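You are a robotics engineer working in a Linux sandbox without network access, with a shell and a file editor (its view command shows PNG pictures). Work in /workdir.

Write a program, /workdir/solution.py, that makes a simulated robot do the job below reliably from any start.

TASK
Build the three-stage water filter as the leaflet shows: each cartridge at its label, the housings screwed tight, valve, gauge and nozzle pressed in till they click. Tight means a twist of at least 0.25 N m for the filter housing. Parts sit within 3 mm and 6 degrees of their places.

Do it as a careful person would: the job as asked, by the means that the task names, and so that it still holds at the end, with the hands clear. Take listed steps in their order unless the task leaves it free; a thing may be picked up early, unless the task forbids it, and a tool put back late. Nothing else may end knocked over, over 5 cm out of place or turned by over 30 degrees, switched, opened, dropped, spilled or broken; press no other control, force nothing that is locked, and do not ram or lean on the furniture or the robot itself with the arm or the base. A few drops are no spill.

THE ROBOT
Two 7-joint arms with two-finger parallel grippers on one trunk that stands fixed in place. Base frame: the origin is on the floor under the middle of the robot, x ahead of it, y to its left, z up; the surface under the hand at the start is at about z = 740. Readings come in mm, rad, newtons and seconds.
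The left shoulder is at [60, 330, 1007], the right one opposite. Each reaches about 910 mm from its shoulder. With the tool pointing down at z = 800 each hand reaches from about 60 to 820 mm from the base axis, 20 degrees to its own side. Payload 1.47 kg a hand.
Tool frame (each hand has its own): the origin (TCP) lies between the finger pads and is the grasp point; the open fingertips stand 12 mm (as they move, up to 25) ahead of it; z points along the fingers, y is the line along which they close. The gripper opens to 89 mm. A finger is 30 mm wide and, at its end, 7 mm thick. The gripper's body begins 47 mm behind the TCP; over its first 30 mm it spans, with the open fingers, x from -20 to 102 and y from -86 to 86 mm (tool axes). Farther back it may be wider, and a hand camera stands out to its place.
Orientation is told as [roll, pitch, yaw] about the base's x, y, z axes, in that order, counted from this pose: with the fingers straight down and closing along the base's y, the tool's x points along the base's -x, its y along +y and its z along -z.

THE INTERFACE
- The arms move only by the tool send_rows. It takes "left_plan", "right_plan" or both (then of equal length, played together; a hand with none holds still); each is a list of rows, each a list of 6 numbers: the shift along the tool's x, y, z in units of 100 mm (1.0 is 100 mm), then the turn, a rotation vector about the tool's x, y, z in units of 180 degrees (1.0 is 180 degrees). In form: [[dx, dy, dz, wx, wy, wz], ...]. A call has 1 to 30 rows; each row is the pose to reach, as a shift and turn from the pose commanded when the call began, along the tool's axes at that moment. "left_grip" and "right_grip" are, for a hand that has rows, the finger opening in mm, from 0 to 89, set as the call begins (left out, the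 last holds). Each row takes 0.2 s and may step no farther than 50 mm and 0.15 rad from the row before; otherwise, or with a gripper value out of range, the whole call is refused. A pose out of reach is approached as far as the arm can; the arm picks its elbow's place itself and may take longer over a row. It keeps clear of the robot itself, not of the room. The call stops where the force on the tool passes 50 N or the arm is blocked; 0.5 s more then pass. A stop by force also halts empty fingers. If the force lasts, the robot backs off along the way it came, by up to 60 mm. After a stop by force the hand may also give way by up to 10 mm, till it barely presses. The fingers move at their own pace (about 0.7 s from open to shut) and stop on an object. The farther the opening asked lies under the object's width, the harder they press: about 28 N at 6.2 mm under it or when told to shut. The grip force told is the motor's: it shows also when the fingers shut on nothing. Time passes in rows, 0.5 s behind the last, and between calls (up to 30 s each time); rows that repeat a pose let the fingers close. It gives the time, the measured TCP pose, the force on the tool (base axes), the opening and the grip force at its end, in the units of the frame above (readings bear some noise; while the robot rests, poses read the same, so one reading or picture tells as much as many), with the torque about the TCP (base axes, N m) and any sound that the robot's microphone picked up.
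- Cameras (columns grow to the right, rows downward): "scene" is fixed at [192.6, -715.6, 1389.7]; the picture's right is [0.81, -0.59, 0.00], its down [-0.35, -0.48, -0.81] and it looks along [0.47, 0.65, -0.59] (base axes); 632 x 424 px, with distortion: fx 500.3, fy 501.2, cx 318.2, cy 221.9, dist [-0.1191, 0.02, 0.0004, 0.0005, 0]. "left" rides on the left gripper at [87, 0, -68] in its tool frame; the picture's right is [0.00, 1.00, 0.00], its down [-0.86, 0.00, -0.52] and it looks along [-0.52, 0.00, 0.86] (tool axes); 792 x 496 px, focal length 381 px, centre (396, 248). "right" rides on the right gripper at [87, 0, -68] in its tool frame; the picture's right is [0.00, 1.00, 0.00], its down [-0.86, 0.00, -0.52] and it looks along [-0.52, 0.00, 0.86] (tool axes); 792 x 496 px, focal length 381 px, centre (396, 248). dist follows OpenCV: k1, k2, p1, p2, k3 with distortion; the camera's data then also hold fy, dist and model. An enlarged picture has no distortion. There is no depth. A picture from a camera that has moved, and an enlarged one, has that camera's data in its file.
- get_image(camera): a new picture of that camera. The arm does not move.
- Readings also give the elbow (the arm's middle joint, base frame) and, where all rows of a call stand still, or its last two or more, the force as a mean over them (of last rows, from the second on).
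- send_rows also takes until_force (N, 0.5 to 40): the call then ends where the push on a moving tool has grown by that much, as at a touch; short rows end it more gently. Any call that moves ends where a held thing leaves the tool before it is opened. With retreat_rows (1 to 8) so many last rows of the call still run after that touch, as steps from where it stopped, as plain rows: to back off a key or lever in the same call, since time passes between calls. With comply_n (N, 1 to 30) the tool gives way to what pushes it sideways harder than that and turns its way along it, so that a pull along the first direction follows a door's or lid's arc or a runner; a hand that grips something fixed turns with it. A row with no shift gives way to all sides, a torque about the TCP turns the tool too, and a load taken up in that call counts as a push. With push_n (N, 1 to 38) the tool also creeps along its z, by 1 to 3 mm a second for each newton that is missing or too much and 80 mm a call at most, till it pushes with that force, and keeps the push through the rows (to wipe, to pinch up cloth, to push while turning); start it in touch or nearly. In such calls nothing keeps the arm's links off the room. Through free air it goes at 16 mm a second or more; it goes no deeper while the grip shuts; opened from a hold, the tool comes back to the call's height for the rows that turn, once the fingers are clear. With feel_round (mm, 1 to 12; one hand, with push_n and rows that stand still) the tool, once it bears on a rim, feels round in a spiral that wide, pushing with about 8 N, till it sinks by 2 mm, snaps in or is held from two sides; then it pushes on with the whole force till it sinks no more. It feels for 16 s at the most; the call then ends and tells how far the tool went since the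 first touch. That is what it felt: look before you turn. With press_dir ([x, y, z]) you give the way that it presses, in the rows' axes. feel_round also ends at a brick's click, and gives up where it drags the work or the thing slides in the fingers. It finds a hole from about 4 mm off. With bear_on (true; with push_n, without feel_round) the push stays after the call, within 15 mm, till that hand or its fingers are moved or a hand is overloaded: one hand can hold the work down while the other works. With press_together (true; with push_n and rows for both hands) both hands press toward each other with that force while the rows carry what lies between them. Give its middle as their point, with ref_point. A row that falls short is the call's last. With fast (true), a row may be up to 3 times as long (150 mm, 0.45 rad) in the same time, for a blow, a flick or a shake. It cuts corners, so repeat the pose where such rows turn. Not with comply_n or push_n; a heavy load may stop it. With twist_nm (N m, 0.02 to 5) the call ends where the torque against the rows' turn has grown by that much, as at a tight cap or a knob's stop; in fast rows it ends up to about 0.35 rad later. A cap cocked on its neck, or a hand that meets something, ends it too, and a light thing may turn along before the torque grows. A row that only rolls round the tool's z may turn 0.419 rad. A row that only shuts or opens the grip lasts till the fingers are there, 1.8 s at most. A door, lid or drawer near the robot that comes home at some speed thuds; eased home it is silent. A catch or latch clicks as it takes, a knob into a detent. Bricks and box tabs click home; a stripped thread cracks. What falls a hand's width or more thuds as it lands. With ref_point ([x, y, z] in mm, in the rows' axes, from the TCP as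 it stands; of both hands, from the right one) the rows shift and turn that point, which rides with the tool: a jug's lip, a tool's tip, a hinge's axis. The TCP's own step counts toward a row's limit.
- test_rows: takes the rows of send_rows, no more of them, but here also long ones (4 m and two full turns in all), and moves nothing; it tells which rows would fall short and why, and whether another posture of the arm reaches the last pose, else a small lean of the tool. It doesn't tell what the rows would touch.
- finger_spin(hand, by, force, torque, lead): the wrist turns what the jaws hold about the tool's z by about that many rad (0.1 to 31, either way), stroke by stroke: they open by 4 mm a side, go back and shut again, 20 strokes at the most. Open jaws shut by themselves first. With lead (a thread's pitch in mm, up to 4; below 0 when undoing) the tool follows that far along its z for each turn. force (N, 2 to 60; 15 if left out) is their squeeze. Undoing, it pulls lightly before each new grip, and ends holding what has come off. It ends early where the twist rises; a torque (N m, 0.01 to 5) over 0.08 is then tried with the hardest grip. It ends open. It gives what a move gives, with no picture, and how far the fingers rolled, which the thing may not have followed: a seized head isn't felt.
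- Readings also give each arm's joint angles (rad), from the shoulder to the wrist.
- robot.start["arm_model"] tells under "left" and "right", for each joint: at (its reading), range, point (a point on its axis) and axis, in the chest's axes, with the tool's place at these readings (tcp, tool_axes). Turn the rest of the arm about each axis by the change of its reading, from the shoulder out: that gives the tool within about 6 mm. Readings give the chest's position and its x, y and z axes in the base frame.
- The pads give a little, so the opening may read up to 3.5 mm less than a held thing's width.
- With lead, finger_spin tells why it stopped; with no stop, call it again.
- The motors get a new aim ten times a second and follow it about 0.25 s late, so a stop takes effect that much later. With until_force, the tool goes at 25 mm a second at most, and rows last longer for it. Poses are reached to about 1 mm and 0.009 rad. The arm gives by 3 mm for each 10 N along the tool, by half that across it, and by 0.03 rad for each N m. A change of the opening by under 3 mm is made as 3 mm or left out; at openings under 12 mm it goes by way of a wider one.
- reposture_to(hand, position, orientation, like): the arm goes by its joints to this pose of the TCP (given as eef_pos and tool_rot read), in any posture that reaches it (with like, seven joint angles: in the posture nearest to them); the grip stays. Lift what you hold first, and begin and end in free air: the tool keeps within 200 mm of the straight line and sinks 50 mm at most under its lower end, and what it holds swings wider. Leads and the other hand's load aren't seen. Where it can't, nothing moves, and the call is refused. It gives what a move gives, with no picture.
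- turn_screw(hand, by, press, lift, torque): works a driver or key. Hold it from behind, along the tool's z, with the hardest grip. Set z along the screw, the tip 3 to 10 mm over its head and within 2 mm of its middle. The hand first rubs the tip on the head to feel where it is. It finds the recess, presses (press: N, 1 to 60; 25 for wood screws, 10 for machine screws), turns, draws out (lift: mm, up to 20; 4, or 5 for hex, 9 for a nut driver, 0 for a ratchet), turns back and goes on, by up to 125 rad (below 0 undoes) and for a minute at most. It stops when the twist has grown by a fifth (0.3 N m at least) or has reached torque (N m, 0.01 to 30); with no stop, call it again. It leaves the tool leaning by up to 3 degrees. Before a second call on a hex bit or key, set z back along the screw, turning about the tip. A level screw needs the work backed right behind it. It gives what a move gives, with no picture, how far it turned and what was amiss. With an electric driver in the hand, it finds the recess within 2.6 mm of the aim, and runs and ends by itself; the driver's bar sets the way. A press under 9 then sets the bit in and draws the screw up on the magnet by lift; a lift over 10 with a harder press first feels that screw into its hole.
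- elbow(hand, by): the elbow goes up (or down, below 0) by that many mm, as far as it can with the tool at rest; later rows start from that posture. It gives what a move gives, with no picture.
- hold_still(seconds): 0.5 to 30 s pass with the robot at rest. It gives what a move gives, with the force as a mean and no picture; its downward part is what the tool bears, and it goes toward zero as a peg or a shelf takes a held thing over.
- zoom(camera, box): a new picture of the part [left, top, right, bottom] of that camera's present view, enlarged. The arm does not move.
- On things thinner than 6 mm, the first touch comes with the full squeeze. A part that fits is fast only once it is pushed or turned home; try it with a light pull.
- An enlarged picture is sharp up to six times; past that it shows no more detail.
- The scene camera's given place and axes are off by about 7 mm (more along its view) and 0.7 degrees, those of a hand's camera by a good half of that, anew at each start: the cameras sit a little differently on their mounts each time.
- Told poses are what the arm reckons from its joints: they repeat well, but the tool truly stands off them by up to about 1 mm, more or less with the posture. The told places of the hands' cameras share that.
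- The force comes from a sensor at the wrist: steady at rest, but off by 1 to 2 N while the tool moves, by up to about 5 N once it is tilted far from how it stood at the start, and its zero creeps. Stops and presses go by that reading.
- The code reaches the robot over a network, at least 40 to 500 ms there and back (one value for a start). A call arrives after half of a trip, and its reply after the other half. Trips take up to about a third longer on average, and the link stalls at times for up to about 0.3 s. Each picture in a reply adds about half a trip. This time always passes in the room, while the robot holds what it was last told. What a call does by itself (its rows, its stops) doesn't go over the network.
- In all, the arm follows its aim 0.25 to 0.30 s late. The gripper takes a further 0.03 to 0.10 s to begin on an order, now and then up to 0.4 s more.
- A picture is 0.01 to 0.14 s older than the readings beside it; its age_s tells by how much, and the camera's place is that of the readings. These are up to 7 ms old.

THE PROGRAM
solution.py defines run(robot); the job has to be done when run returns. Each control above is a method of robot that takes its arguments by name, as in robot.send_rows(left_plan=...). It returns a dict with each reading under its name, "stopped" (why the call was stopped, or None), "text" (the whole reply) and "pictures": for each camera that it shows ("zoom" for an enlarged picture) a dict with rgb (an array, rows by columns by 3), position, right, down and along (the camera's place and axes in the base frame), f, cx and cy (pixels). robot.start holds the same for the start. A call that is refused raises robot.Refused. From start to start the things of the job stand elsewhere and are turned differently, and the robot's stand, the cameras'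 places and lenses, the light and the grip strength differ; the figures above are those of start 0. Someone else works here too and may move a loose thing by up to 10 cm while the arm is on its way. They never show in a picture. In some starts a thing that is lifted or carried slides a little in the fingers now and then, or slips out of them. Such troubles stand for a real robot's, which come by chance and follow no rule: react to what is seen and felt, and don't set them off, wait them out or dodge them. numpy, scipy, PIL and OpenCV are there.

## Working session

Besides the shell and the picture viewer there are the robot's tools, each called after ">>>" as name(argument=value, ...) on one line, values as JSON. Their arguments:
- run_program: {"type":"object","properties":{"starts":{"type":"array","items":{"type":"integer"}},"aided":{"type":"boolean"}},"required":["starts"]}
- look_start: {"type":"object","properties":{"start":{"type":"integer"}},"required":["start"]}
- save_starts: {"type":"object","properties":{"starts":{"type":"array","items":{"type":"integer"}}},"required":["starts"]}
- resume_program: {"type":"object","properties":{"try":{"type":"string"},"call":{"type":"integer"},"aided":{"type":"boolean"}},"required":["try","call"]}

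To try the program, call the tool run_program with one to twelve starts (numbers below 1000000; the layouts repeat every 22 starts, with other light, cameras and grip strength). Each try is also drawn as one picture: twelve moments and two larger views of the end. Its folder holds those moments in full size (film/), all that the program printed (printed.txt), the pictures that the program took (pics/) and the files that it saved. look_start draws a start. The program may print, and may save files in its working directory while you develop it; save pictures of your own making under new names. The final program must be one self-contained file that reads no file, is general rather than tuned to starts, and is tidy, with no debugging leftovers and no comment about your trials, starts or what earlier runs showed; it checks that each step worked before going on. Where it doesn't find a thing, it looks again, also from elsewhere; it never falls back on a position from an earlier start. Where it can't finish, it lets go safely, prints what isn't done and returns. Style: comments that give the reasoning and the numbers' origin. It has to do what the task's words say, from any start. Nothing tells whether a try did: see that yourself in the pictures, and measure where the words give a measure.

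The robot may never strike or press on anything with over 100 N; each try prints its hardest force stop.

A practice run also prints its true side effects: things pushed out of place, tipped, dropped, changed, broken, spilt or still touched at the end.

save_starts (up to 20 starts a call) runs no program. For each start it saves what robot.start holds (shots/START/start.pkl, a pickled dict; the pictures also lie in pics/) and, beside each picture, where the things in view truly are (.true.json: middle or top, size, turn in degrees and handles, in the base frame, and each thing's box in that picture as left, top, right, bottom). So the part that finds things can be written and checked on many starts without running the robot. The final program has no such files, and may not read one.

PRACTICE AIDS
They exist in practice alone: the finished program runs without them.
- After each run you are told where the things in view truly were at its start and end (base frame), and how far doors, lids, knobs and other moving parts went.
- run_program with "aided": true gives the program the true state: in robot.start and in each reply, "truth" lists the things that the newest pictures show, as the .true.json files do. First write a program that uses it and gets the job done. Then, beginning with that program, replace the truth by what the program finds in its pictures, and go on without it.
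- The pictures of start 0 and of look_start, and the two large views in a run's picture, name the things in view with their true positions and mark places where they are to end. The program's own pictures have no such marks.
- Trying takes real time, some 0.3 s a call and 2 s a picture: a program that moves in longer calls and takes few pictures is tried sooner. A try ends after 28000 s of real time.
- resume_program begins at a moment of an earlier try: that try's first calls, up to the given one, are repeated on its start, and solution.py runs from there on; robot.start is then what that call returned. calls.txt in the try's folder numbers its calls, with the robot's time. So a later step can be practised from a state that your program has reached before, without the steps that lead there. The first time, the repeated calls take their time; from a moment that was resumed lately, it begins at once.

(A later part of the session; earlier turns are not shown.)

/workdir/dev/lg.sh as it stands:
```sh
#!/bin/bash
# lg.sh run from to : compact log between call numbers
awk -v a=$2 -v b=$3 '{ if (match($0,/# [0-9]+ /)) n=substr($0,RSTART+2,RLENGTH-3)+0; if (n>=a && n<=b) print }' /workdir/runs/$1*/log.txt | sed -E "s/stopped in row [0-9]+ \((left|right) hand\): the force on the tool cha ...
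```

View /workdir/v/a.png

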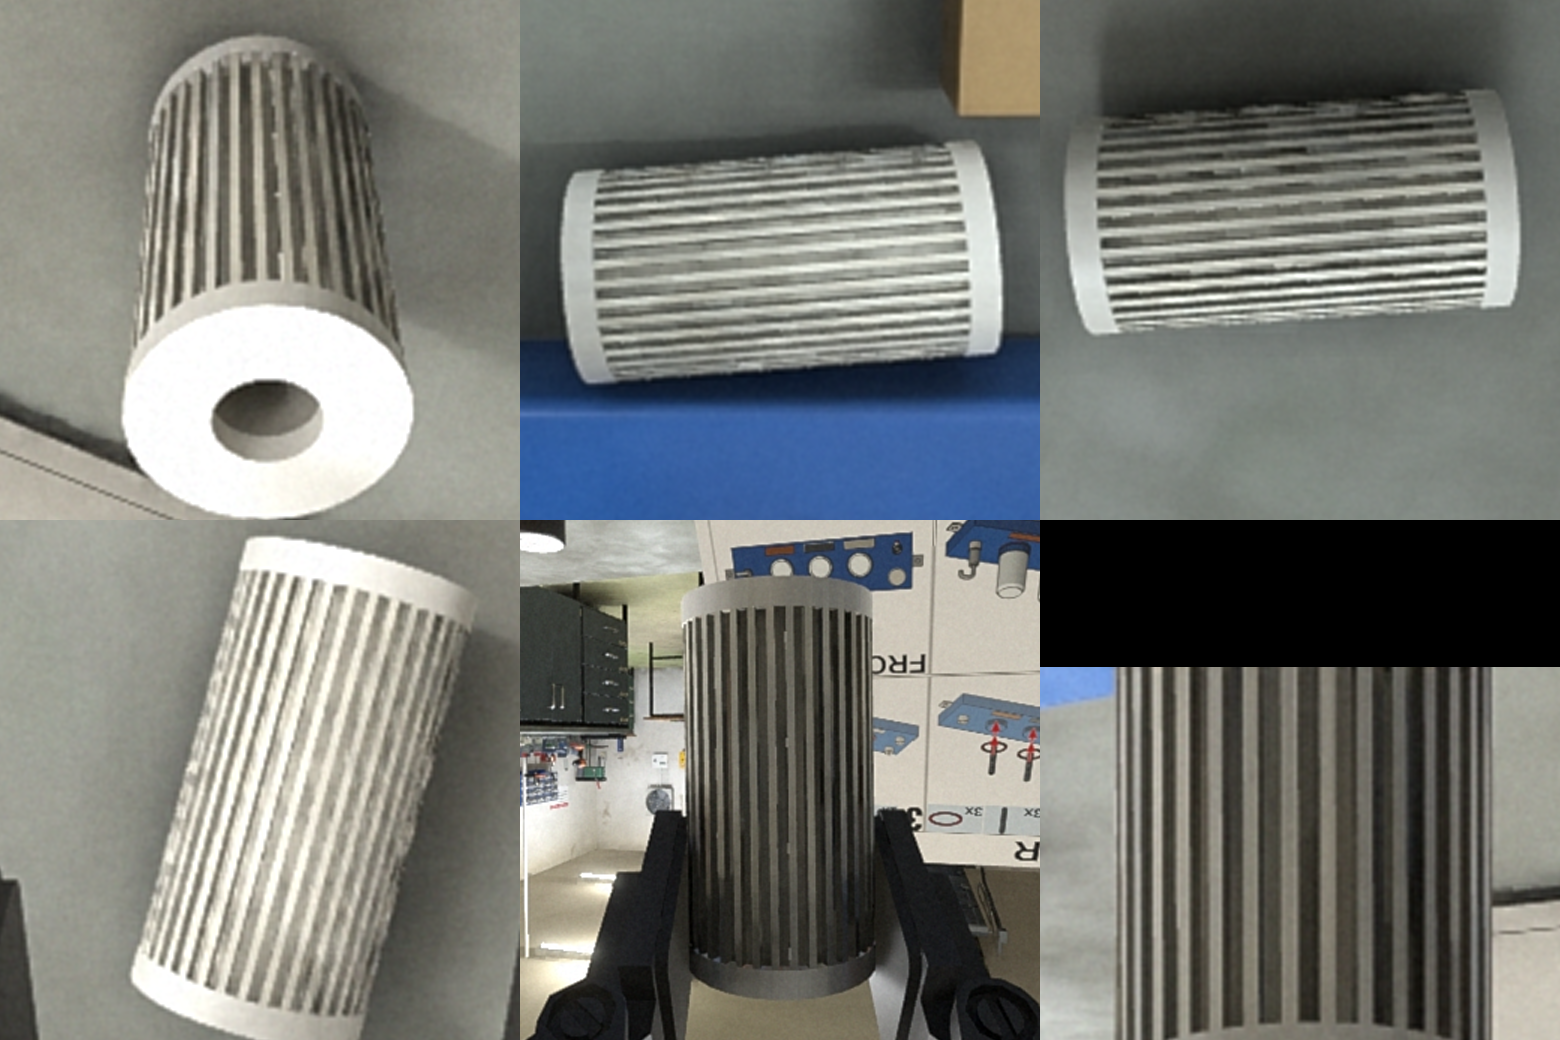

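```bash
cd /workdir && dev/lg.sh 051_start120 275 310 | cut -c1-200; echo ......; dev/lg.sh 051_start120 570 625 | cut -c1-200; echo ......; dev/lg.sh 051_start129 97 182 | cut -c1-200
```

```text
 > take_stock
 gone? seal holder False moved 1.8 err [-2.5 1. 0.5] tilt 0/0 yaw -7/-97.0
 gone? fitting block False moved 2.3 err [ -1.6 -10.1 0. ] tilt 90/0 yaw 89/179.0
 gone? tube block False moved 1.5 
 gone? core tube False moved 1.8 err [-1.4 3.3 0. ] tilt 0/0 yaw 23/-67.0
 gone? core tube False moved 1.9 err [44.5 21.9 0. ] tilt 0/0 yaw 23/-67.0
 < take_stock missing []
> prepare
 > take outlet nozzle
 > come_to outlet nozzle
 # 279 608s R send 1 {g: 37.69} [ 777.2 -213.2 1000. ] F [-0.1 -0.4 -0.2] w 37.6 
 # 281 612s R send 3 [ 791.9 -194.6 839.9] F [ 0.2 -0.3 0.1] w 37.6 
 # 282 picture 59 right come_to
 < come_to right lean 15/15 cost 3.9 w 31 s 0 o 38 back 0/0 err [-2.3 1. -2.6] tilt 90/90 yaw 100/100.0
 # 283 613s R send 1 [ 791.3 -193.8 839.6] F [-0.4 -0.2 -0.5] w 37.6 
 # 284 620s R send 28 {u: 5} [ 790.6 -194. 769.1] F [-0.2 0.1 -0.2] w 37.6 
 # 285 621s R send 1 {g: 0.0} [ 790.5 -194.1 769. ] F [-0.3 0. 0. ] w 32.3 
 # 286 624s R send 10 {u: 14} [ 791. -193.7 799.2] F [ 0. 0. -0.9] w 32.3 
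 > set_down
 # 287 626s R send 5 [ 790.6 -193.6 903.8] F [ 0.1 0. -1.1] w 32.3 
 # 290 632s R send 4 [ 395.1 -157.5 809.2] F [-0.7 -0.5 -0.3] w 32.3 
 # 291 638s R send 30 {u: 3} [ 395. -157.5 773.5] F [-0.4 -0.3 -0.8] w 32.3 
 # 292 640s R send 11 {u: 3} [ 394.7 -157.6 768.9] F [-0.2 -0.2 -0.6] w 32.3 TOUCH
 # 293 642s R send 7 {u: 3} [ 394.9 -157.2 766.9] F [-0.2 -0.3 -0.1] w 32.3 TOUCH
 # 294 644s R send 5 {u: 3} [ 394.8 -157.2 766.9] F [-0.4 -0.3 0. ] w 32.3 TOUCH
 # 295 645s R send 1 [ 394.9 -157.2 766.9] F [-0.4 -0.1 -0.1] w 32.3 
 # 296 646s R send 1 {g: 47.3} [ 395.6 -158. 766.8] F [-0.2 -0.2 -0.4] w 46.8 
 # 297 648s R send 7 [ 394.5 -157.5 836.8] F [ 0. -0.6 -0.3] w 46.8 
 # 298 picture 60 right set_down
 gone? outlet nozzle False moved 5.3 err [-1.7 -1. 0.4] tilt 90/90 yaw -142/-142.0
== 3 core tube call 298 t 648 cpu 117
> take core tube
 > come_to core tube
 # 299 652s R send 1 {g: 26.73} [ 394.5 -157.4 837.2] F [ 0.2 -0.5 -0.2] w 26.9 
 # 300 653s R send 3 [ 394.5 -157.9 896.9] F [-0.5 -0.1 -0.4] w 26.9 
 # 302 picture 61 right come_to
 gone? seal holder False moved 2.4 
 gone? tube block False moved 2.3 err [0. 0.8 0. ] tilt 90/0 yaw 23/-67.0
 gone? core tube False moved 3.4 err [1.2 1.1 0. ] tilt 0/0 yaw 23/-67.0
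 gone? core tube False moved 2.3 err [-0.3 0.9 0. ] tilt 0/0 yaw 23/-67.0
 # 303 659s R send 1 {g: 26.73} [ 588.1 -412.1 903. ] F [-0.2 -0.1 -0.4] w 26.9 
 # 304 660s R send 1 [ 590.7 -414.8 903.1] F [-0.5 -0.1 -0.3] w 26.9 
 # 305 picture 62 right come_to
 < come_to right lean 15/15 cost 0.1 w 13 s 0 o 27 back 0/0 err [2. 1.1 0. ] tilt 0/0 yaw 23/-67.0
 # 306 662s R send 1 [ 591.6 -414. 903.2] F [-0.6 0.2 -0.1] w 26.9 
 # 307 668s R send 28 {u: 5} [ 591.7 -414.7 834. ] F [-0.3 -0.5 -0.1] w 26.9 
 # 308 669s R send 1 {g: 0.0} [ 591.6 -414.7 834. ] F [-0.3 -0.5 -0.1] w 12.8 
 # 309 672s R send 10 {u: 14} [ 591.9 -414.6 863.5] F [-0.4 0. -0.1] w 12.8 
> insert core tube
 # 310 674s R send 4 [ 591. -414.3 953.6] F [-0.3 -0.1 -0.7] w 12.8 
......
 # 570 1467s R send 30 {u: 3} [ 638.7 -116.9 890.7] F [-0.6 -0.9 -0.6] w 0.0 TOUCH
 # 571 1469s R send 5 {u: 3} [ 638.7 -116.9 890.7] F [-0.8 -0.9 -0.6] w 0.0 TOUCH
 < set_fingers_on 32.4
 # 572 1470s R send 3 [ 638. -117.3 960.2] F [-0.6 -0.3 -1.8] w 0.0 
== 12 inlet valve call 572 t 1470 cpu 150
> take inlet valve
 > come_to inlet valve
 # 575 1478s L send 1 {g: 32.78} [ 250.1 480.1 1129.7] F [-0.3 -0.3 1.4] w 32.3 
 # 578 1485s L send 3 [424.2 -17.9 839.4] F [0.1 0.1 1.3] Tz -0.06 w 32.3 
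 # 579 picture 95 left come_to
 gone? inlet valve False moved 2.0 err [ 2.6 -0.2 5.1] tilt 90/90 yaw -177/3.0
 < come_to left lean 50/40 cost 0.5 w 19 s 0 o 33 back 0/0 err [ 2.6 -0.2 5.1] tilt 90/90 yaw -177/3.0
 # 580 1487s L send 1 [425.3 -15.7 839. ] F [0.1 0.2 1.4] Tz -0.06 w 32.3 
 # 581 1493s L send 28 {u: 5} [424.9 -15.8 769.3] F [-0.2 0.5 1.1] Tz -0.08 w 32.3 
 # 582 1495s L send 1 {g: 0.0} [425. -15.7 769.2] F [-0.2 0.3 1.2] Tz -0.09 w 26.5 
Trying again, as the fingers did not close on the inlet valve.
> recover
 # 583 1496s L send 1 {g: 40.5} [425.7 -15.6 769.3] F [-0.1 0.3 1.2] Tz -0.07 w 40.3 
 # 584 1498s L send 6 [424.7 -16.1 904.6] F [ 0.1 -0.1 0.9] Tz -0.05 w 40.3 
 # 589 1511s R send 1 {g: 89.0} [ 424.3 -102.6 979.9] F [-0.5 -0.7 -2.1] w 88.8 
 > take_stock
 < take_stock missing []
> take inlet valve
 > come_to inlet valve
 # 599 1534s L send 1 {g: 39.78} [ 250. 479.9 1129.7] F [-0.3 0.1 1.6] w 40.3 
 # 602 1541s L send 3 [422.5 -15.2 839.6] F [-0.1 0.4 1.6] Tz -0.07 w 40.3 
 # 603 picture 100 left come_to
 gone? inlet valve False moved 1.6 err [-0.3 -0.1 0.4] tilt 90/90 yaw -177/3.0
 < come_to left lean 50/40 cost 0.5 w 26 s 0 o 40 back 0/0 err [-0.3 -0.1 0.4] tilt 90/90 yaw -177/3.0
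 # 604 1542s L send 1 [424.7 -15.7 839.3] F [0. 0.4 1.2] Tz -0.07 w 40.3 
 # 605 1549s L send 28 {u: 5} [424.9 -15.6 768.9] F [-0.1 0.4 1.1] Tz -0.07 w 39.9 
 # 606 1550s L send 1 {g: 0.0} [425. -15.8 769.3] F [-0.1 0.1 1.4] Tz -0.07 w 26.5 
 # 607 1553s L send 10 {u: 14} [424.4 -15.9 798.7] F [-0.2 0.1 1. ] Tz -0.1 w 26.5 
> insert inlet valve
 # 608 1555s L send 5 [424.2 -15.2 903.9] F [-0.1 0.2 0. ] Tz -0.08 w 26.5 
 # 611 1560s L send 3 [619. 156.8 856. ] F [-0.2 -0.1 1.4] w 26.5 
 # 612 picture 101 left aim
 > measure_load
 < measure_load [610.5 138.7 809.8] share 0.50 err [ 0.1 2. -0.2] tilt 0/0 yaw 158/-108.0
 > mouth inlet valve
 < mouth [ 0.3 -0.1 46.1]
 # 613 1563s L send 1 [620.4 157.5 846.4] F [-0.5 0.1 1.3] Tz 0.07 w 26.5 
 > lower
 # 614 1567s L send 16 {u: 3.5} [619.8 157.2 828.7] F [-0.8 -0.4 2. ] Tz 0.07 w 26.5 TOUCH
 # 615 1568s L send 2 {u: 3.5} [619.8 157.2 828.7] F [-0.7 -0.1 4.1] w 26.5 
 # 616 picture 102 left push_past_seal
 > measure_load
 < measure_load [611.2 138.6 782.6] share 0.54 err [-1. 1.1 -0.4] tilt 0/0 yaw 157/-108.0
 > press
 # 617 1571s L send 1 [620. 157.1 827.3] F [-3. 1.2 8.1] w 26.5 
 # 618 1572s L send 1 [620. 157.2 824.1] F [-4.6 1.5 8.2] w 26.5 
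 # 619 1573s L send 1 [619.9 157.3 824.1] F [-0.7 -0.1 2.6] w 26.5 
 # 620 1574s L send 1 [619.8 157.3 824.1] F [ 0.3 -0.7 -0.5] Tz 0.06 w 26.5 
 # 621 1575s L send 1 {g: 41.5} [619.6 157.2 825.1] F [-0.1 0.1 1.6] Tz 0.05 w 41.2 
 # 622 1577s L send 7 [619.6 157.2 894.9] F [-0.2 -0.1 1.3] w 41.2 
> seat inlet valve
 > inspect inlet valve
 # 624 1582s L send 1 {g: 89.0} [611.1 106.3 944.2] F [-0.2 0.1 1.4] w 88.8 
......
 # 97 picture 23 right insert
 > see_in_place seal ring seal ring
 < see_in_place merit 0.15 err [1.2 0.9 0. ] tilt 0/0 yaw -90/-116.0
== 1 seal ring call 97 t 208 cpu 32
> take seal ring
 > come_to seal ring
 # 98 213s R send 1 {g: 20.0} [627.2 38.3 877.6] F [ 0.4 -0.3 0. ] w 19.5 
 # 99 214s R send 1 [626.7 37.8 891.9] F [ 0.2 -0.1 -0.2] w 19.5 
 # 101 217s R send 2 [ 638.5 -319.2 859.6] F [0.2 0. 0.2] w 19.5 
 # 102 picture 24 right come_to
 gone? seal holder False moved 2.7 err [-2.9 0.9 0.5] tilt 0/0 yaw -0/-90.0
 gone? fitting block False moved 3.9 
 gone? seal ring False moved 1.7 err [-3.5 0.4 0. ] tilt 0/0 yaw -0/-90.0
 gone? seal ring False moved 2.4 err [-2.9 0.5 0. ] tilt 0/0 yaw 0/-90.0
 gone? outlet nozzle False moved 3.8 err [-3.8 -0.8 0.4] tilt 90/90 yaw 66/66.0
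 < come_to right lean 0/0 cost 0.8 w 6 s 0 o 20 back 0/0 err [-2.9 0.5 0. ] tilt 0/0 yaw 0/-90.0
 > cock seal ring
 # 103 219s R send 1 {g: 66.0} [ 638.3 -319.3 859.4] F [ 0.2 -0.3 -0.1] w 65.9 
 # 104 221s R send 3 [ 650.4 -319.3 849.9] F [-0.2 -0.5 0.1] w 65.9 
 # 105 227s R send 27 {u: 5} [ 650.7 -319.1 782.9] F [ 0.1 -0.5 0. ] w 65.9 
 # 106 228s R send 3 [ 659.5 -319.2 783.1] F [ 0.1 -0.1 -0.2] w 65.9 
 # 107 232s R send 11 [ 653.5 -318.7 797.3] F [ 0.2 -0.4 -0.4] w 65.9 
 # 108 234s R send 5 [ 649.8 -319. 849.6] F [-0.1 -0.1 -0.2] w 65.9 
 # 109 picture 25 right cock
 < cock off [ 1.3 0.5 -1.6] err [-3.1 1.6 -0.6] tilt 4/0 yaw -0/-90.0
 > come_to seal ring
 # 110 236s R send 1 {g: 20.0} [ 650. -319. 849.5] F [-0.1 -0.1 0. ] w 19.9 
 # 111 237s R send 2 [ 650.5 -318.9 894.5] F [-0.2 -0.1 -0.1] w 19.9 
 # 113 240s R send 2 [ 641.8 -331.6 858.9] F [ 0.5 -0.5 0. ] w 19.9 
 # 114 picture 26 right come_to
 gone? fitting block False moved 1.8 
 gone? outlet nozzle False moved 1.6 err [-2.3 -1.2 0.4] tilt 90/90 yaw 66/66.0
 < come_to right lean 0/0 cost 0.8 w 6 s 0 o 20 back 0/0 err [-2.2 0.6 -0.6] tilt 4/0 yaw -0/-90.0
 # 115 242s R send 1 [ 642.7 -332.2 859.2] F [ 0.3 -0.5 -0.2] w 19.9 
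 # 116 249s R send 28 {u: 5} [ 642.6 -332.2 788.8] F [ 0.2 -0.3 -0.1] w 19.9 
 # 117 252s R send 12 {u: 2} [ 643.1 -332.3 784.5] F [ 0.2 -0.3 0.1] w 19.9 TOUCH
 # 118 254s R send 5 {u: 2} [ 643.2 -332.3 784.5] F [ 0.2 -0.4 0.4] w 19.9 TOUCH
 # 119 255s R send 1 [ 643.2 -332.3 784.5] F [ 0.1 -0.4 0.1] w 19.9 
 # 120 256s R send 1 {g: 0.0} [ 643. -332.3 784.8] F [ 0.2 -0.4 0.2] w 0.0 
Trying again, as the fingers did not close on the seal ring.
> recover
 # 121 258s R send 1 {g: 14.0} [ 642.9 -332.3 784.6] F [ 0.2 -0.6 0.1] w 14.1 
 # 122 259s R send 5 [ 642.2 -331.7 904.8] F [ 0.3 -0.4 -0.5] w 14.1 
 # 124 263s R send 1 {g: 89.0} [ 712.7 -406. 980.7] F [ 0.5 -0.5 -0.2] w 88.8 
 > take_stock
 gone? seal holder False moved 1.7 err [-1.1 3. 0.5] tilt 0/0 yaw 0/-90.0
 gone? fitting block False moved 2.7 
 gone? seal ring False moved 1.9 err [-0.9 2.7 0. ] tilt 0/0 yaw -0/-90.0
 gone? pressure gauge False moved 2.6 err [-2.8 1.7 0.1] tilt 0/0 yaw 0/156.0
 gone? outlet nozzle False moved 2.7 err [-1.2 1.3 0.4] tilt 90/90 yaw 64/66.0
 gone? core tube False moved 2.4 err [-2. 0.8 0. ] tilt 0/0 yaw -20/-110.0
 < take_stock missing []
> take seal ring
 > come_to seal ring
 # 134 284s R send 1 {g: 20.0} [ 613.3 -232.6 980.6] F [ 0.6 -0.3 0. ] w 19.5 
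 # 136 287s R send 2 [ 674.5 -297.6 858.9] F [ 0.5 -0.1 0.1] w 19.5 
 # 137 picture 31 right come_to
 gone? fitting block False moved 1.7 
 gone? seal ring False moved 2.3 err [-2.9 4. 0. ] tilt 0/0 yaw -0/-90.0
 gone? outlet nozzle False moved 2.5 err [-3.2 2.8 0.4] tilt 90/90 yaw 66/66.0
 < come_to right lean 0/0 cost 0.8 w 6 s 0 o 20 back 0/0 err [-1.7 3.6 0. ] tilt 0/0 yaw -0/-90.0
 > cock seal ring
 # 138 289s R send 1 {g: 66.0} [ 674.5 -297.6 859.4] F [ 0.5 -0.2 -0.1] w 65.5 
 # 139 292s R send 3 [ 665.3 -310.3 849.5] F [ 0.7 -0.2 0.2] w 65.5 
 # 140 299s R send 27 {u: 5} [ 664.9 -309.2 783.4] F [ 0.6 -0.4 0. ] w 65.5 
 # 141 300s R send 3 [ 660.1 -317.5 783.5] F [ 0.8 -0.3 0. ] w 65.5 
 # 142 304s R send 11 [ 663.4 -311.8 797.8] F [ 0.7 -0.3 0.1] w 65.5 
 # 143 305s R send 5 [ 664.8 -309.3 849.8] F [ 0.4 -0.3 -0.1] w 65.5 
 # 144 picture 32 right cock
 gone? seal holder False moved 2.5 err [-1.6 2.8 0.5] tilt 0/0 yaw -0/-90.0
 < cock off [-0.7 -1.4 -1.6] err [-1.4 2.4 -0.6] tilt 2/0 yaw -0/-92.0
 > come_to seal ring
 # 145 308s R send 1 {g: 20.0} [ 664.9 -309.4 849.8] F [ 0.6 -0.3 0.1] w 19.9 
 # 146 310s R send 2 [ 664.7 -309.3 894.9] F [ 0.4 0.1 -0.4] w 19.9 
 # 149 318s R send 2 [ 635.4 -321.7 858.8] F [ 0.6 0. -0.1] w 19.9 
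 # 150 picture 33 right come_to
 gone? seal holder False moved 2.6 err [-2.9 0.5 0.5] tilt 0/0 yaw -0/-90.0
 gone? fitting block False moved 4.5 
 gone? seal ring False moved 6.4 err [-3.3 0. 0. ] tilt 0/0 yaw -0/-90.0
 gone? outlet nozzle False moved 4.4 err [-4.5 -1.5 0.4] tilt 90/90 yaw 67/66.0
 gone? seal ring False moved 2.8 err [-3. 0.1 -0.6] tilt 2/0 yaw 1/-92.0
 # 151 320s R send 1 {g: 20.0} [ 635.3 -321.7 859.1] F [0.2 0.1 0. ] w 19.9 
 # 152 321s R send 1 [ 633.8 -323.9 859.2] F [ 0.4 -0.2 -0.3] w 19.9 
 # 153 picture 34 right come_to
 < come_to right lean 0/0 cost 0.8 w 6 s 0 o 20 back 0/0 err [-2.8 0.6 -0.6] tilt 2/0 yaw 2/-92.0
 > cock seal ring
 # 154 324s R send 1 {g: 66.0} [ 633.9 -323.7 859.2] F [0.3 0.1 0. ] w 65.9 
 # 155 325s R send 3 [ 648.6 -322. 850.1] F [-0.1 -0.1 -0.3] w 65.9 
 # 156 332s R send 27 {u: 5} [ 648.1 -321.8 783. ] F [ 0.2 -0.2 0. ] w 65.9 
 # 157 333s R send 3 [ 657.2 -321.6 783.6] F [ 0. -0.2 0. ] w 65.9 
 # 158 336s R send 11 [ 651.2 -321.5 797.5] F [ 0.1 -0.2 -0.2] w 65.9 
 # 159 338s R send 5 [ 648.5 -322.3 850. ] F [ 0.3 -0.2 0.1] w 65.9 
 # 160 picture 35 right cock
 < cock off [ 1.5 -0.2 -1.6] err [-3. 1.3 -0.6] tilt 2/0 yaw -0/-89.0
 > come_to seal ring
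 # 161 341s R send 1 {g: 20.0} [ 648.5 -322.2 849.7] F [ 0.3 -0.3 -0.1] w 19.5 
 # 162 342s R send 2 [ 648. -322.2 895.1] F [ 0.4 0. -0.4] w 19.5 
 # 165 350s R send 2 [ 672.1 -301.2 859.8] F [ 0.4 -0.5 -0.4] w 19.5 
 # 166 picture 36 right come_to
 gone? seal holder False moved 1.6 err [-2.1 3. 0.5] tilt 0/0 yaw -0/-90.0
 gone? fitting block False moved 3.3 
 gone? seal ring False moved 3.6 err [-3.2 4. 0. ] tilt 0/0 yaw -0/-90.0
 gone? outlet nozzle False moved 3.7 err [-3.8 2.7 0.4] tilt 90/90 yaw 66/66.0
 gone? seal ring False moved 2.0 err [-2. 3.1 -0.6] tilt 2/0 yaw -1/-89.0
 < come_to right lean 0/0 cost 0.8 w 6 s 0 o 20 back 0/0 err [-2. 3.1 -0.6] tilt 2/0 yaw -1/-89.0
 > cock seal ring
 # 167 353s R send 1 {g: 66.0} [ 671.6 -301.3 859.2] F [ 0.5 -0.2 -0.2] w 65.9 
 # 168 354s R send 3 [ 663.5 -311.6 850.1] F [ 0.7 -0.2 -0.1] w 65.9 
 # 169 361s R send 27 {u: 5} [ 664.2 -311.5 782.7] F [ 0.6 -0.4 -0.4] w 65.9 
 # 170 362s R send 3 [ 659. -319.8 783. ] F [ 0.8 -0.4 0. ] w 65.9 
 # 171 366s R send 11 [ 661.9 -314. 797.7] F [ 0.6 -0.6 -0.4] w 65.9 
 # 172 367s R send 5 [ 663.8 -311.5 850.3] F [ 0.6 -0.4 -0.2] w 65.9 
 # 173 picture 37 right cock
 < cock off [-1.7 -5.3 -1.3] err [-1.2 2.6 -1.3] tilt 8/8 yaw -0/-90.0
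 > come_to seal ring
 # 174 370s R send 1 {g: 20.0} [ 663.9 -311.7 850.1] F [ 0.4 -0.6 0.2] w 19.9 
 # 175 371s R send 2 [ 664.3 -311.7 895.2] F [ 0.6 -0.4 0.2] w 19.9 
 # 178 378s R send 2 [ 663.5 -302.2 860.8] F [ 0.6 -0.2 0.2] w 19.9 
 # 179 picture 38 right come_to
 gone? seal holder False moved 3.0 err [-0.8 -0. 0.5] tilt 0/0 yaw -0/-90.0
 gone? tube block False moved 1.5 
 gone? seal ring False moved 4.6 err [-0.3 -0.2 0. ] tilt 0/0 yaw -0/-90.0
 gone? outlet nozzle False moved 4.3 err [-1. -0.5 0.4] tilt 90/90 yaw 67/66.0
 gone? core tube False moved 2.0 err [0.3 1.9 0. ] tilt 0/0 yaw -20/-110.0
 gone? seal ring False moved 2.8 err [-1. -0.2 -1.3] tilt 8/8 yaw -5/-90.0
 # 180 380s R send 1 {g: 20.0} [ 662.8 -302.4 859.8] F [ 0.3 -0.3 -0.2] w 19.9 
 # 181 381s R send 1 [ 665.7 -305.3 859.9] F [ 0.7 -0.4 -0.1] w 19.9 
 # 182 picture 39 right come_to
 gone? fitting block False moved 3.6 
 gone? core tube False moved 2.3 err [-1.7 0.7 0. ] tilt 0/0 yaw -20/-110.0
 < come_to right lean 0/0 cost 0.7 w 6 s 0 o 20 back 0/0 err [-1.3 -0.1 -1.3] tilt 8/8 yaw -8/-90.0
```

```bash
cd /workdir && ls && wc -l src/*.py && cat src/p1_geom.py && cat dev/build.py
```

```text
data
dev
pics
runs
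shots
solution.py
src
start0
v
   223 src/p1_geom.py
   234 src/p2_models.py
    90 src/p3_kin.py
   350 src/p4_vision.py
   183 src/p5_arm.py
   335 src/p6_plan.py
   884 src/p7_job.py
  2299 total
import collections
import contextlib
import functools
import heapq
import itertools
import math
import re
import warnings

import cv2
import numpy as np
from scipy.ndimage import grey_dilation
from scipy.spatial.transform import Rotation

# ---------------------------------------------------------------------------
# Poses. A pose is a 4 x 4 matrix; lengths are in mm, angles in rad.
# ---------------------------------------------------------------------------

UP = np.array([0.0, 0.0, 1.0])
rad = math.radians


def pose(rotation=None, position=(0, 0, 0)):
    result = np.eye(4)
    if rotation is not None:
        result[:3, :3] = rotation
    result[:3, 3] = position
    return result


def shift(x=0.0, y=0.0, z=0.0):
    return pose(None, (x, y, z))


def turn(x=0.0, y=0.0, z=0.0):
    """The pose that turns by the rotation vector (x, y, z)."""
    return pose(Rotation.from_rotvec((x, y, z)).as_matrix())


def inverse(p):
    return pose(p[:3, :3].T, -p[:3, :3].T @ p[:3, 3])


def apply(p, points):
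    return np.asarray(points) @ p[:3, :3].T + p[:3, 3]


def unit(v):
    return v / np.maximum(np.linalg.norm(v, axis=-1, keepdims=True), 1e-9)


def rotation_vector(p):
    return Rotation.from_matrix(p[:3, :3]).as_rotvec()


def wrap(angle):
    return (angle + math.pi) % (2 * math.pi) - math.pi


def yaw_of(p):
    return math.atan2(p[1, 0], p[0, 0])


def tilt_of(p):
    """How far the z axis of a pose leans from the vertical."""
    return math.acos(np.clip(p[2, 2], -1, 1))


def along(origin, z_axis):
    """Some pose whose z axis is the given one."""
    z = unit(np.asarray(z_axis, float))
    x = unit(np.cross((0, 1, 0) if abs(z[1]) < 0.9 else (1, 0, 0), z))
    return pose(np.column_stack([x, np.cross(z, x), z]), origin)


# ---------------------------------------------------------------------------
# Solids. Each can tell its edges as seen from a point, which lines of sight it
# blocks, and how far points are from it. The same models thus serve for finding
# things in pictures and for keeping the arms off them.
# ---------------------------------------------------------------------------

NO_EDGE = np.zeros((0, 3)), np.zeros((0, 3))
SKIN = 0.2  # solids shrink by this for sight tests, or they would hide their own edges


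def slab(start, direction, low, high):
    """The stretch of start + t * direction that lies between low and high."""
    direction = np.where(np.abs(direction) < 1e-9, 1e-9, direction)
    a, b = (low - start) / direction, (high - start) / direction
    return np.minimum(a, b), np.maximum(a, b)


def line_points(a, b, step):
    count = max(1, int(np.linalg.norm(b - a) / step))
    share = (np.arange(count)[:, None] + 0.5) / count
    return a + share * (b - a), np.tile(unit(b - a), (count, 1))


class Rod:
    """A cylinder or cone from a to b, maybe with a bore. Smooth joints show no rims."""

    def __init__(self, a, b, radius, end_radius=None, bore=0.0, colour=None, clear=False, rims=True):
        a, b = (np.array((0, 0, e) if np.isscalar(e) else e, float) for e in (a, b))
        self.frame = along(a, b - a)
        self.back = inverse(self.frame)
        self.length = np.linalg.norm(b - a)
        self.radii = (radius, radius if end_radius is None else end_radius)
        self.bore, self.colour, self.clear, self.rims = bore, colour, clear, rims
        self.middle = (a + b) / 2

    def edges(self, eye, step):
        eye = apply(self.back, eye)
        pieces = [NO_EDGE]
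        for z, outer in zip((0, self.length), self.radii) if self.rims else ():
            for r in (outer, self.bore) if self.bore else (outer,):
                angles = np.linspace(0, 2 * math.pi, max(8, int(2 * math.pi * r / step)), False)
                c, s = np.cos(angles), np.sin(angles)
                pieces.append((np.column_stack([r * c, r * s, z + 0 * c]),
                               np.column_stack([-s, c, 0 * c])))
        # The two flanks lie where the lines of sight just touch the mantle.
        r0, r1 = self.radii
        touch = (r0 + (r1 - r0) * eye[2] / self.length) / max(math.hypot(*eye[:2]), 1e-6)
        if abs(touch) < 1:
            for side in (-1, 1):
                angle = math.atan2(eye[1], eye[0]) + side * math.acos(touch)
                out = np.array([math.cos(angle), math.sin(angle), 0])
                pieces.append(line_points(r0 * out, r1 * out + self.length * UP, step))
        points, tangents = (np.vstack(p) for p in zip(*pieces))
        return apply(self.frame, points), tangents @ self.frame[:3, :3].T

    def skin(self, step):
        """Points spread over the mantle and both ends."""
        outer = max(self.radii)
        rings = [(np.interp(z, (0, self.length), self.radii), z) for z in spread(0, self.length, step)]
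        rings += [(r, z) for r in spread(self.bore, outer, step) for z in (0, self.length)]
        return apply(self.frame, [(r * math.cos(a), r * math.sin(a), z) for r, z in rings
                                  for a in spread(0, 2 * math.pi, step / r)])

    def hides(self, points, eye):
        start = apply(self.back, points)
        ray = apply(self.back, eye) - start
        a = np.maximum((ray[:, :2] ** 2).sum(1), 1e-9)
        nearest = -(start[:, :2] * ray[:, :2]).sum(1) / a
        miss = (start[:, :2] ** 2).sum(1) - a * nearest ** 2

        def within(radius):
            half = np.sqrt(np.maximum(radius ** 2 - miss, 0) / a)
            return nearest - half, nearest + half

        enter, leave = slab(start[:, 2], ray[:, 2], SKIN, self.length - SKIN)
        first, last = within(min(self.radii) - SKIN)
        enter, leave = np.maximum(np.maximum(enter, first), 0), np.minimum(np.minimum(leave, last), 1)
        hidden = enter < leave
        if self.bore:
            first, last = within(self.bore + SKIN)
            hidden &= (enter < first) | (leave > last)
        return hidden

    def distance(self, points):
        local = apply(self.back, points)
        radial = np.hypot(local[..., 0], local[..., 1]) - max(self.radii)
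        axial = np.abs(local[..., 2] - self.length / 2) - self.length / 2
        return (np.hypot(np.maximum(radial, 0), np.maximum(axial, 0))
                + np.minimum(np.maximum(radial, axial), 0))


class Block:
    """A box between two corners, given in the axes of `frame`."""

    def __init__(self, low, high, colour=None, frame=np.eye(4)):
        low, high = np.array(low, float), np.array(high, float)
        self.frame = frame @ shift(*(low + high) / 2)
        self.back = inverse(self.frame)
        self.half = np.abs(high - low) / 2
        self.colour, self.clear = colour, False
        self.middle = self.frame[:3, 3]

    def edges(self, eye, step):
        pieces = []
        for axis, sign_a, sign_b in itertools.product(range(3), (-1, 1), (-1, 1)):
            if self.half[axis] > 1:
                pieces.append(line_points(*(np.roll((end, sign_a, sign_b), axis) * self.half
                                            for end in (-1, 1)), step))
        points, tangents = (np.vstack(p) for p in zip(*pieces))
        return apply(self.frame, points), tangents @ self.frame[:3, :3].T

    def skin(self, step):
        points = []
        for axis in range(3):
            lines = [(-h, h) if i == axis else spread(-h, h, step) for i, h in enumerate(self.half)]
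            points += itertools.product(*lines)
        return apply(self.frame, points)

    def hides(self, points, eye):
        start = apply(self.back, points)
        enter, leave = slab(start, apply(self.back, eye) - start, SKIN - self.half, self.half - SKIN)
        return (np.maximum(enter.max(1), 0) < np.minimum(leave.min(1), 1)) & (self.half.min() > SKIN)

    def distance(self, points):
        excess = np.abs(apply(self.back, points)) - self.half
        return np.linalg.norm(np.maximum(excess, 0), axis=-1) + np.minimum(excess.max(-1), 0)


def spread(low, high, step):
    """The middles of equal cells, about `step` wide, between low and high."""
    count = max(1, round((high - low) / step))
    return low + (np.arange(count) + 0.5) * (high - low) / count


def hidden_by(solids, points, eye):
    hidden = np.zeros(len(points), bool)
    for solid in solids:
        if not solid.clear:
            hidden |= solid.hides(points, eye)
    return hidden


def visible_edges(solids, eye, step):
    """Points on the edges that are seen from `eye`, and their directions."""
    points, tangents = (np.vstack(p) for p in zip(*(s.edges(eye, step) for s in solids)))
    seen = ~hidden_by(solids, points, eye)
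    return points[seen], tangents[seen]

import sys,glob
a=dict(x.split('=') for x in sys.argv[1:] if '=' in x)
s=''.join(open(p).read() for p in sorted(glob.glob('/workdir/src/p*.py')))
if 'final' not in sys.argv:
    res=a.get('resume')
    if res and ':' in res:
        r,c=res.split(':'); res=glob.glob(f'/workdir/runs/{r}*/state{c}.pkl')[0]
    s+=f"\nRESUME={res!r}\nUNTIL={a.get('until',99)}\n"+open('/workdir/dev/shim.py').read()
    if 'exp' in a: s+=open(f"/workdir/dev/{a['exp']}.py").read()+"\nJob.build=experiment\n"
compile(s,'solution.py','exec'); open('/workdir/solution.py','w').write(s); print(len(s.split('\n')),'lines')
```

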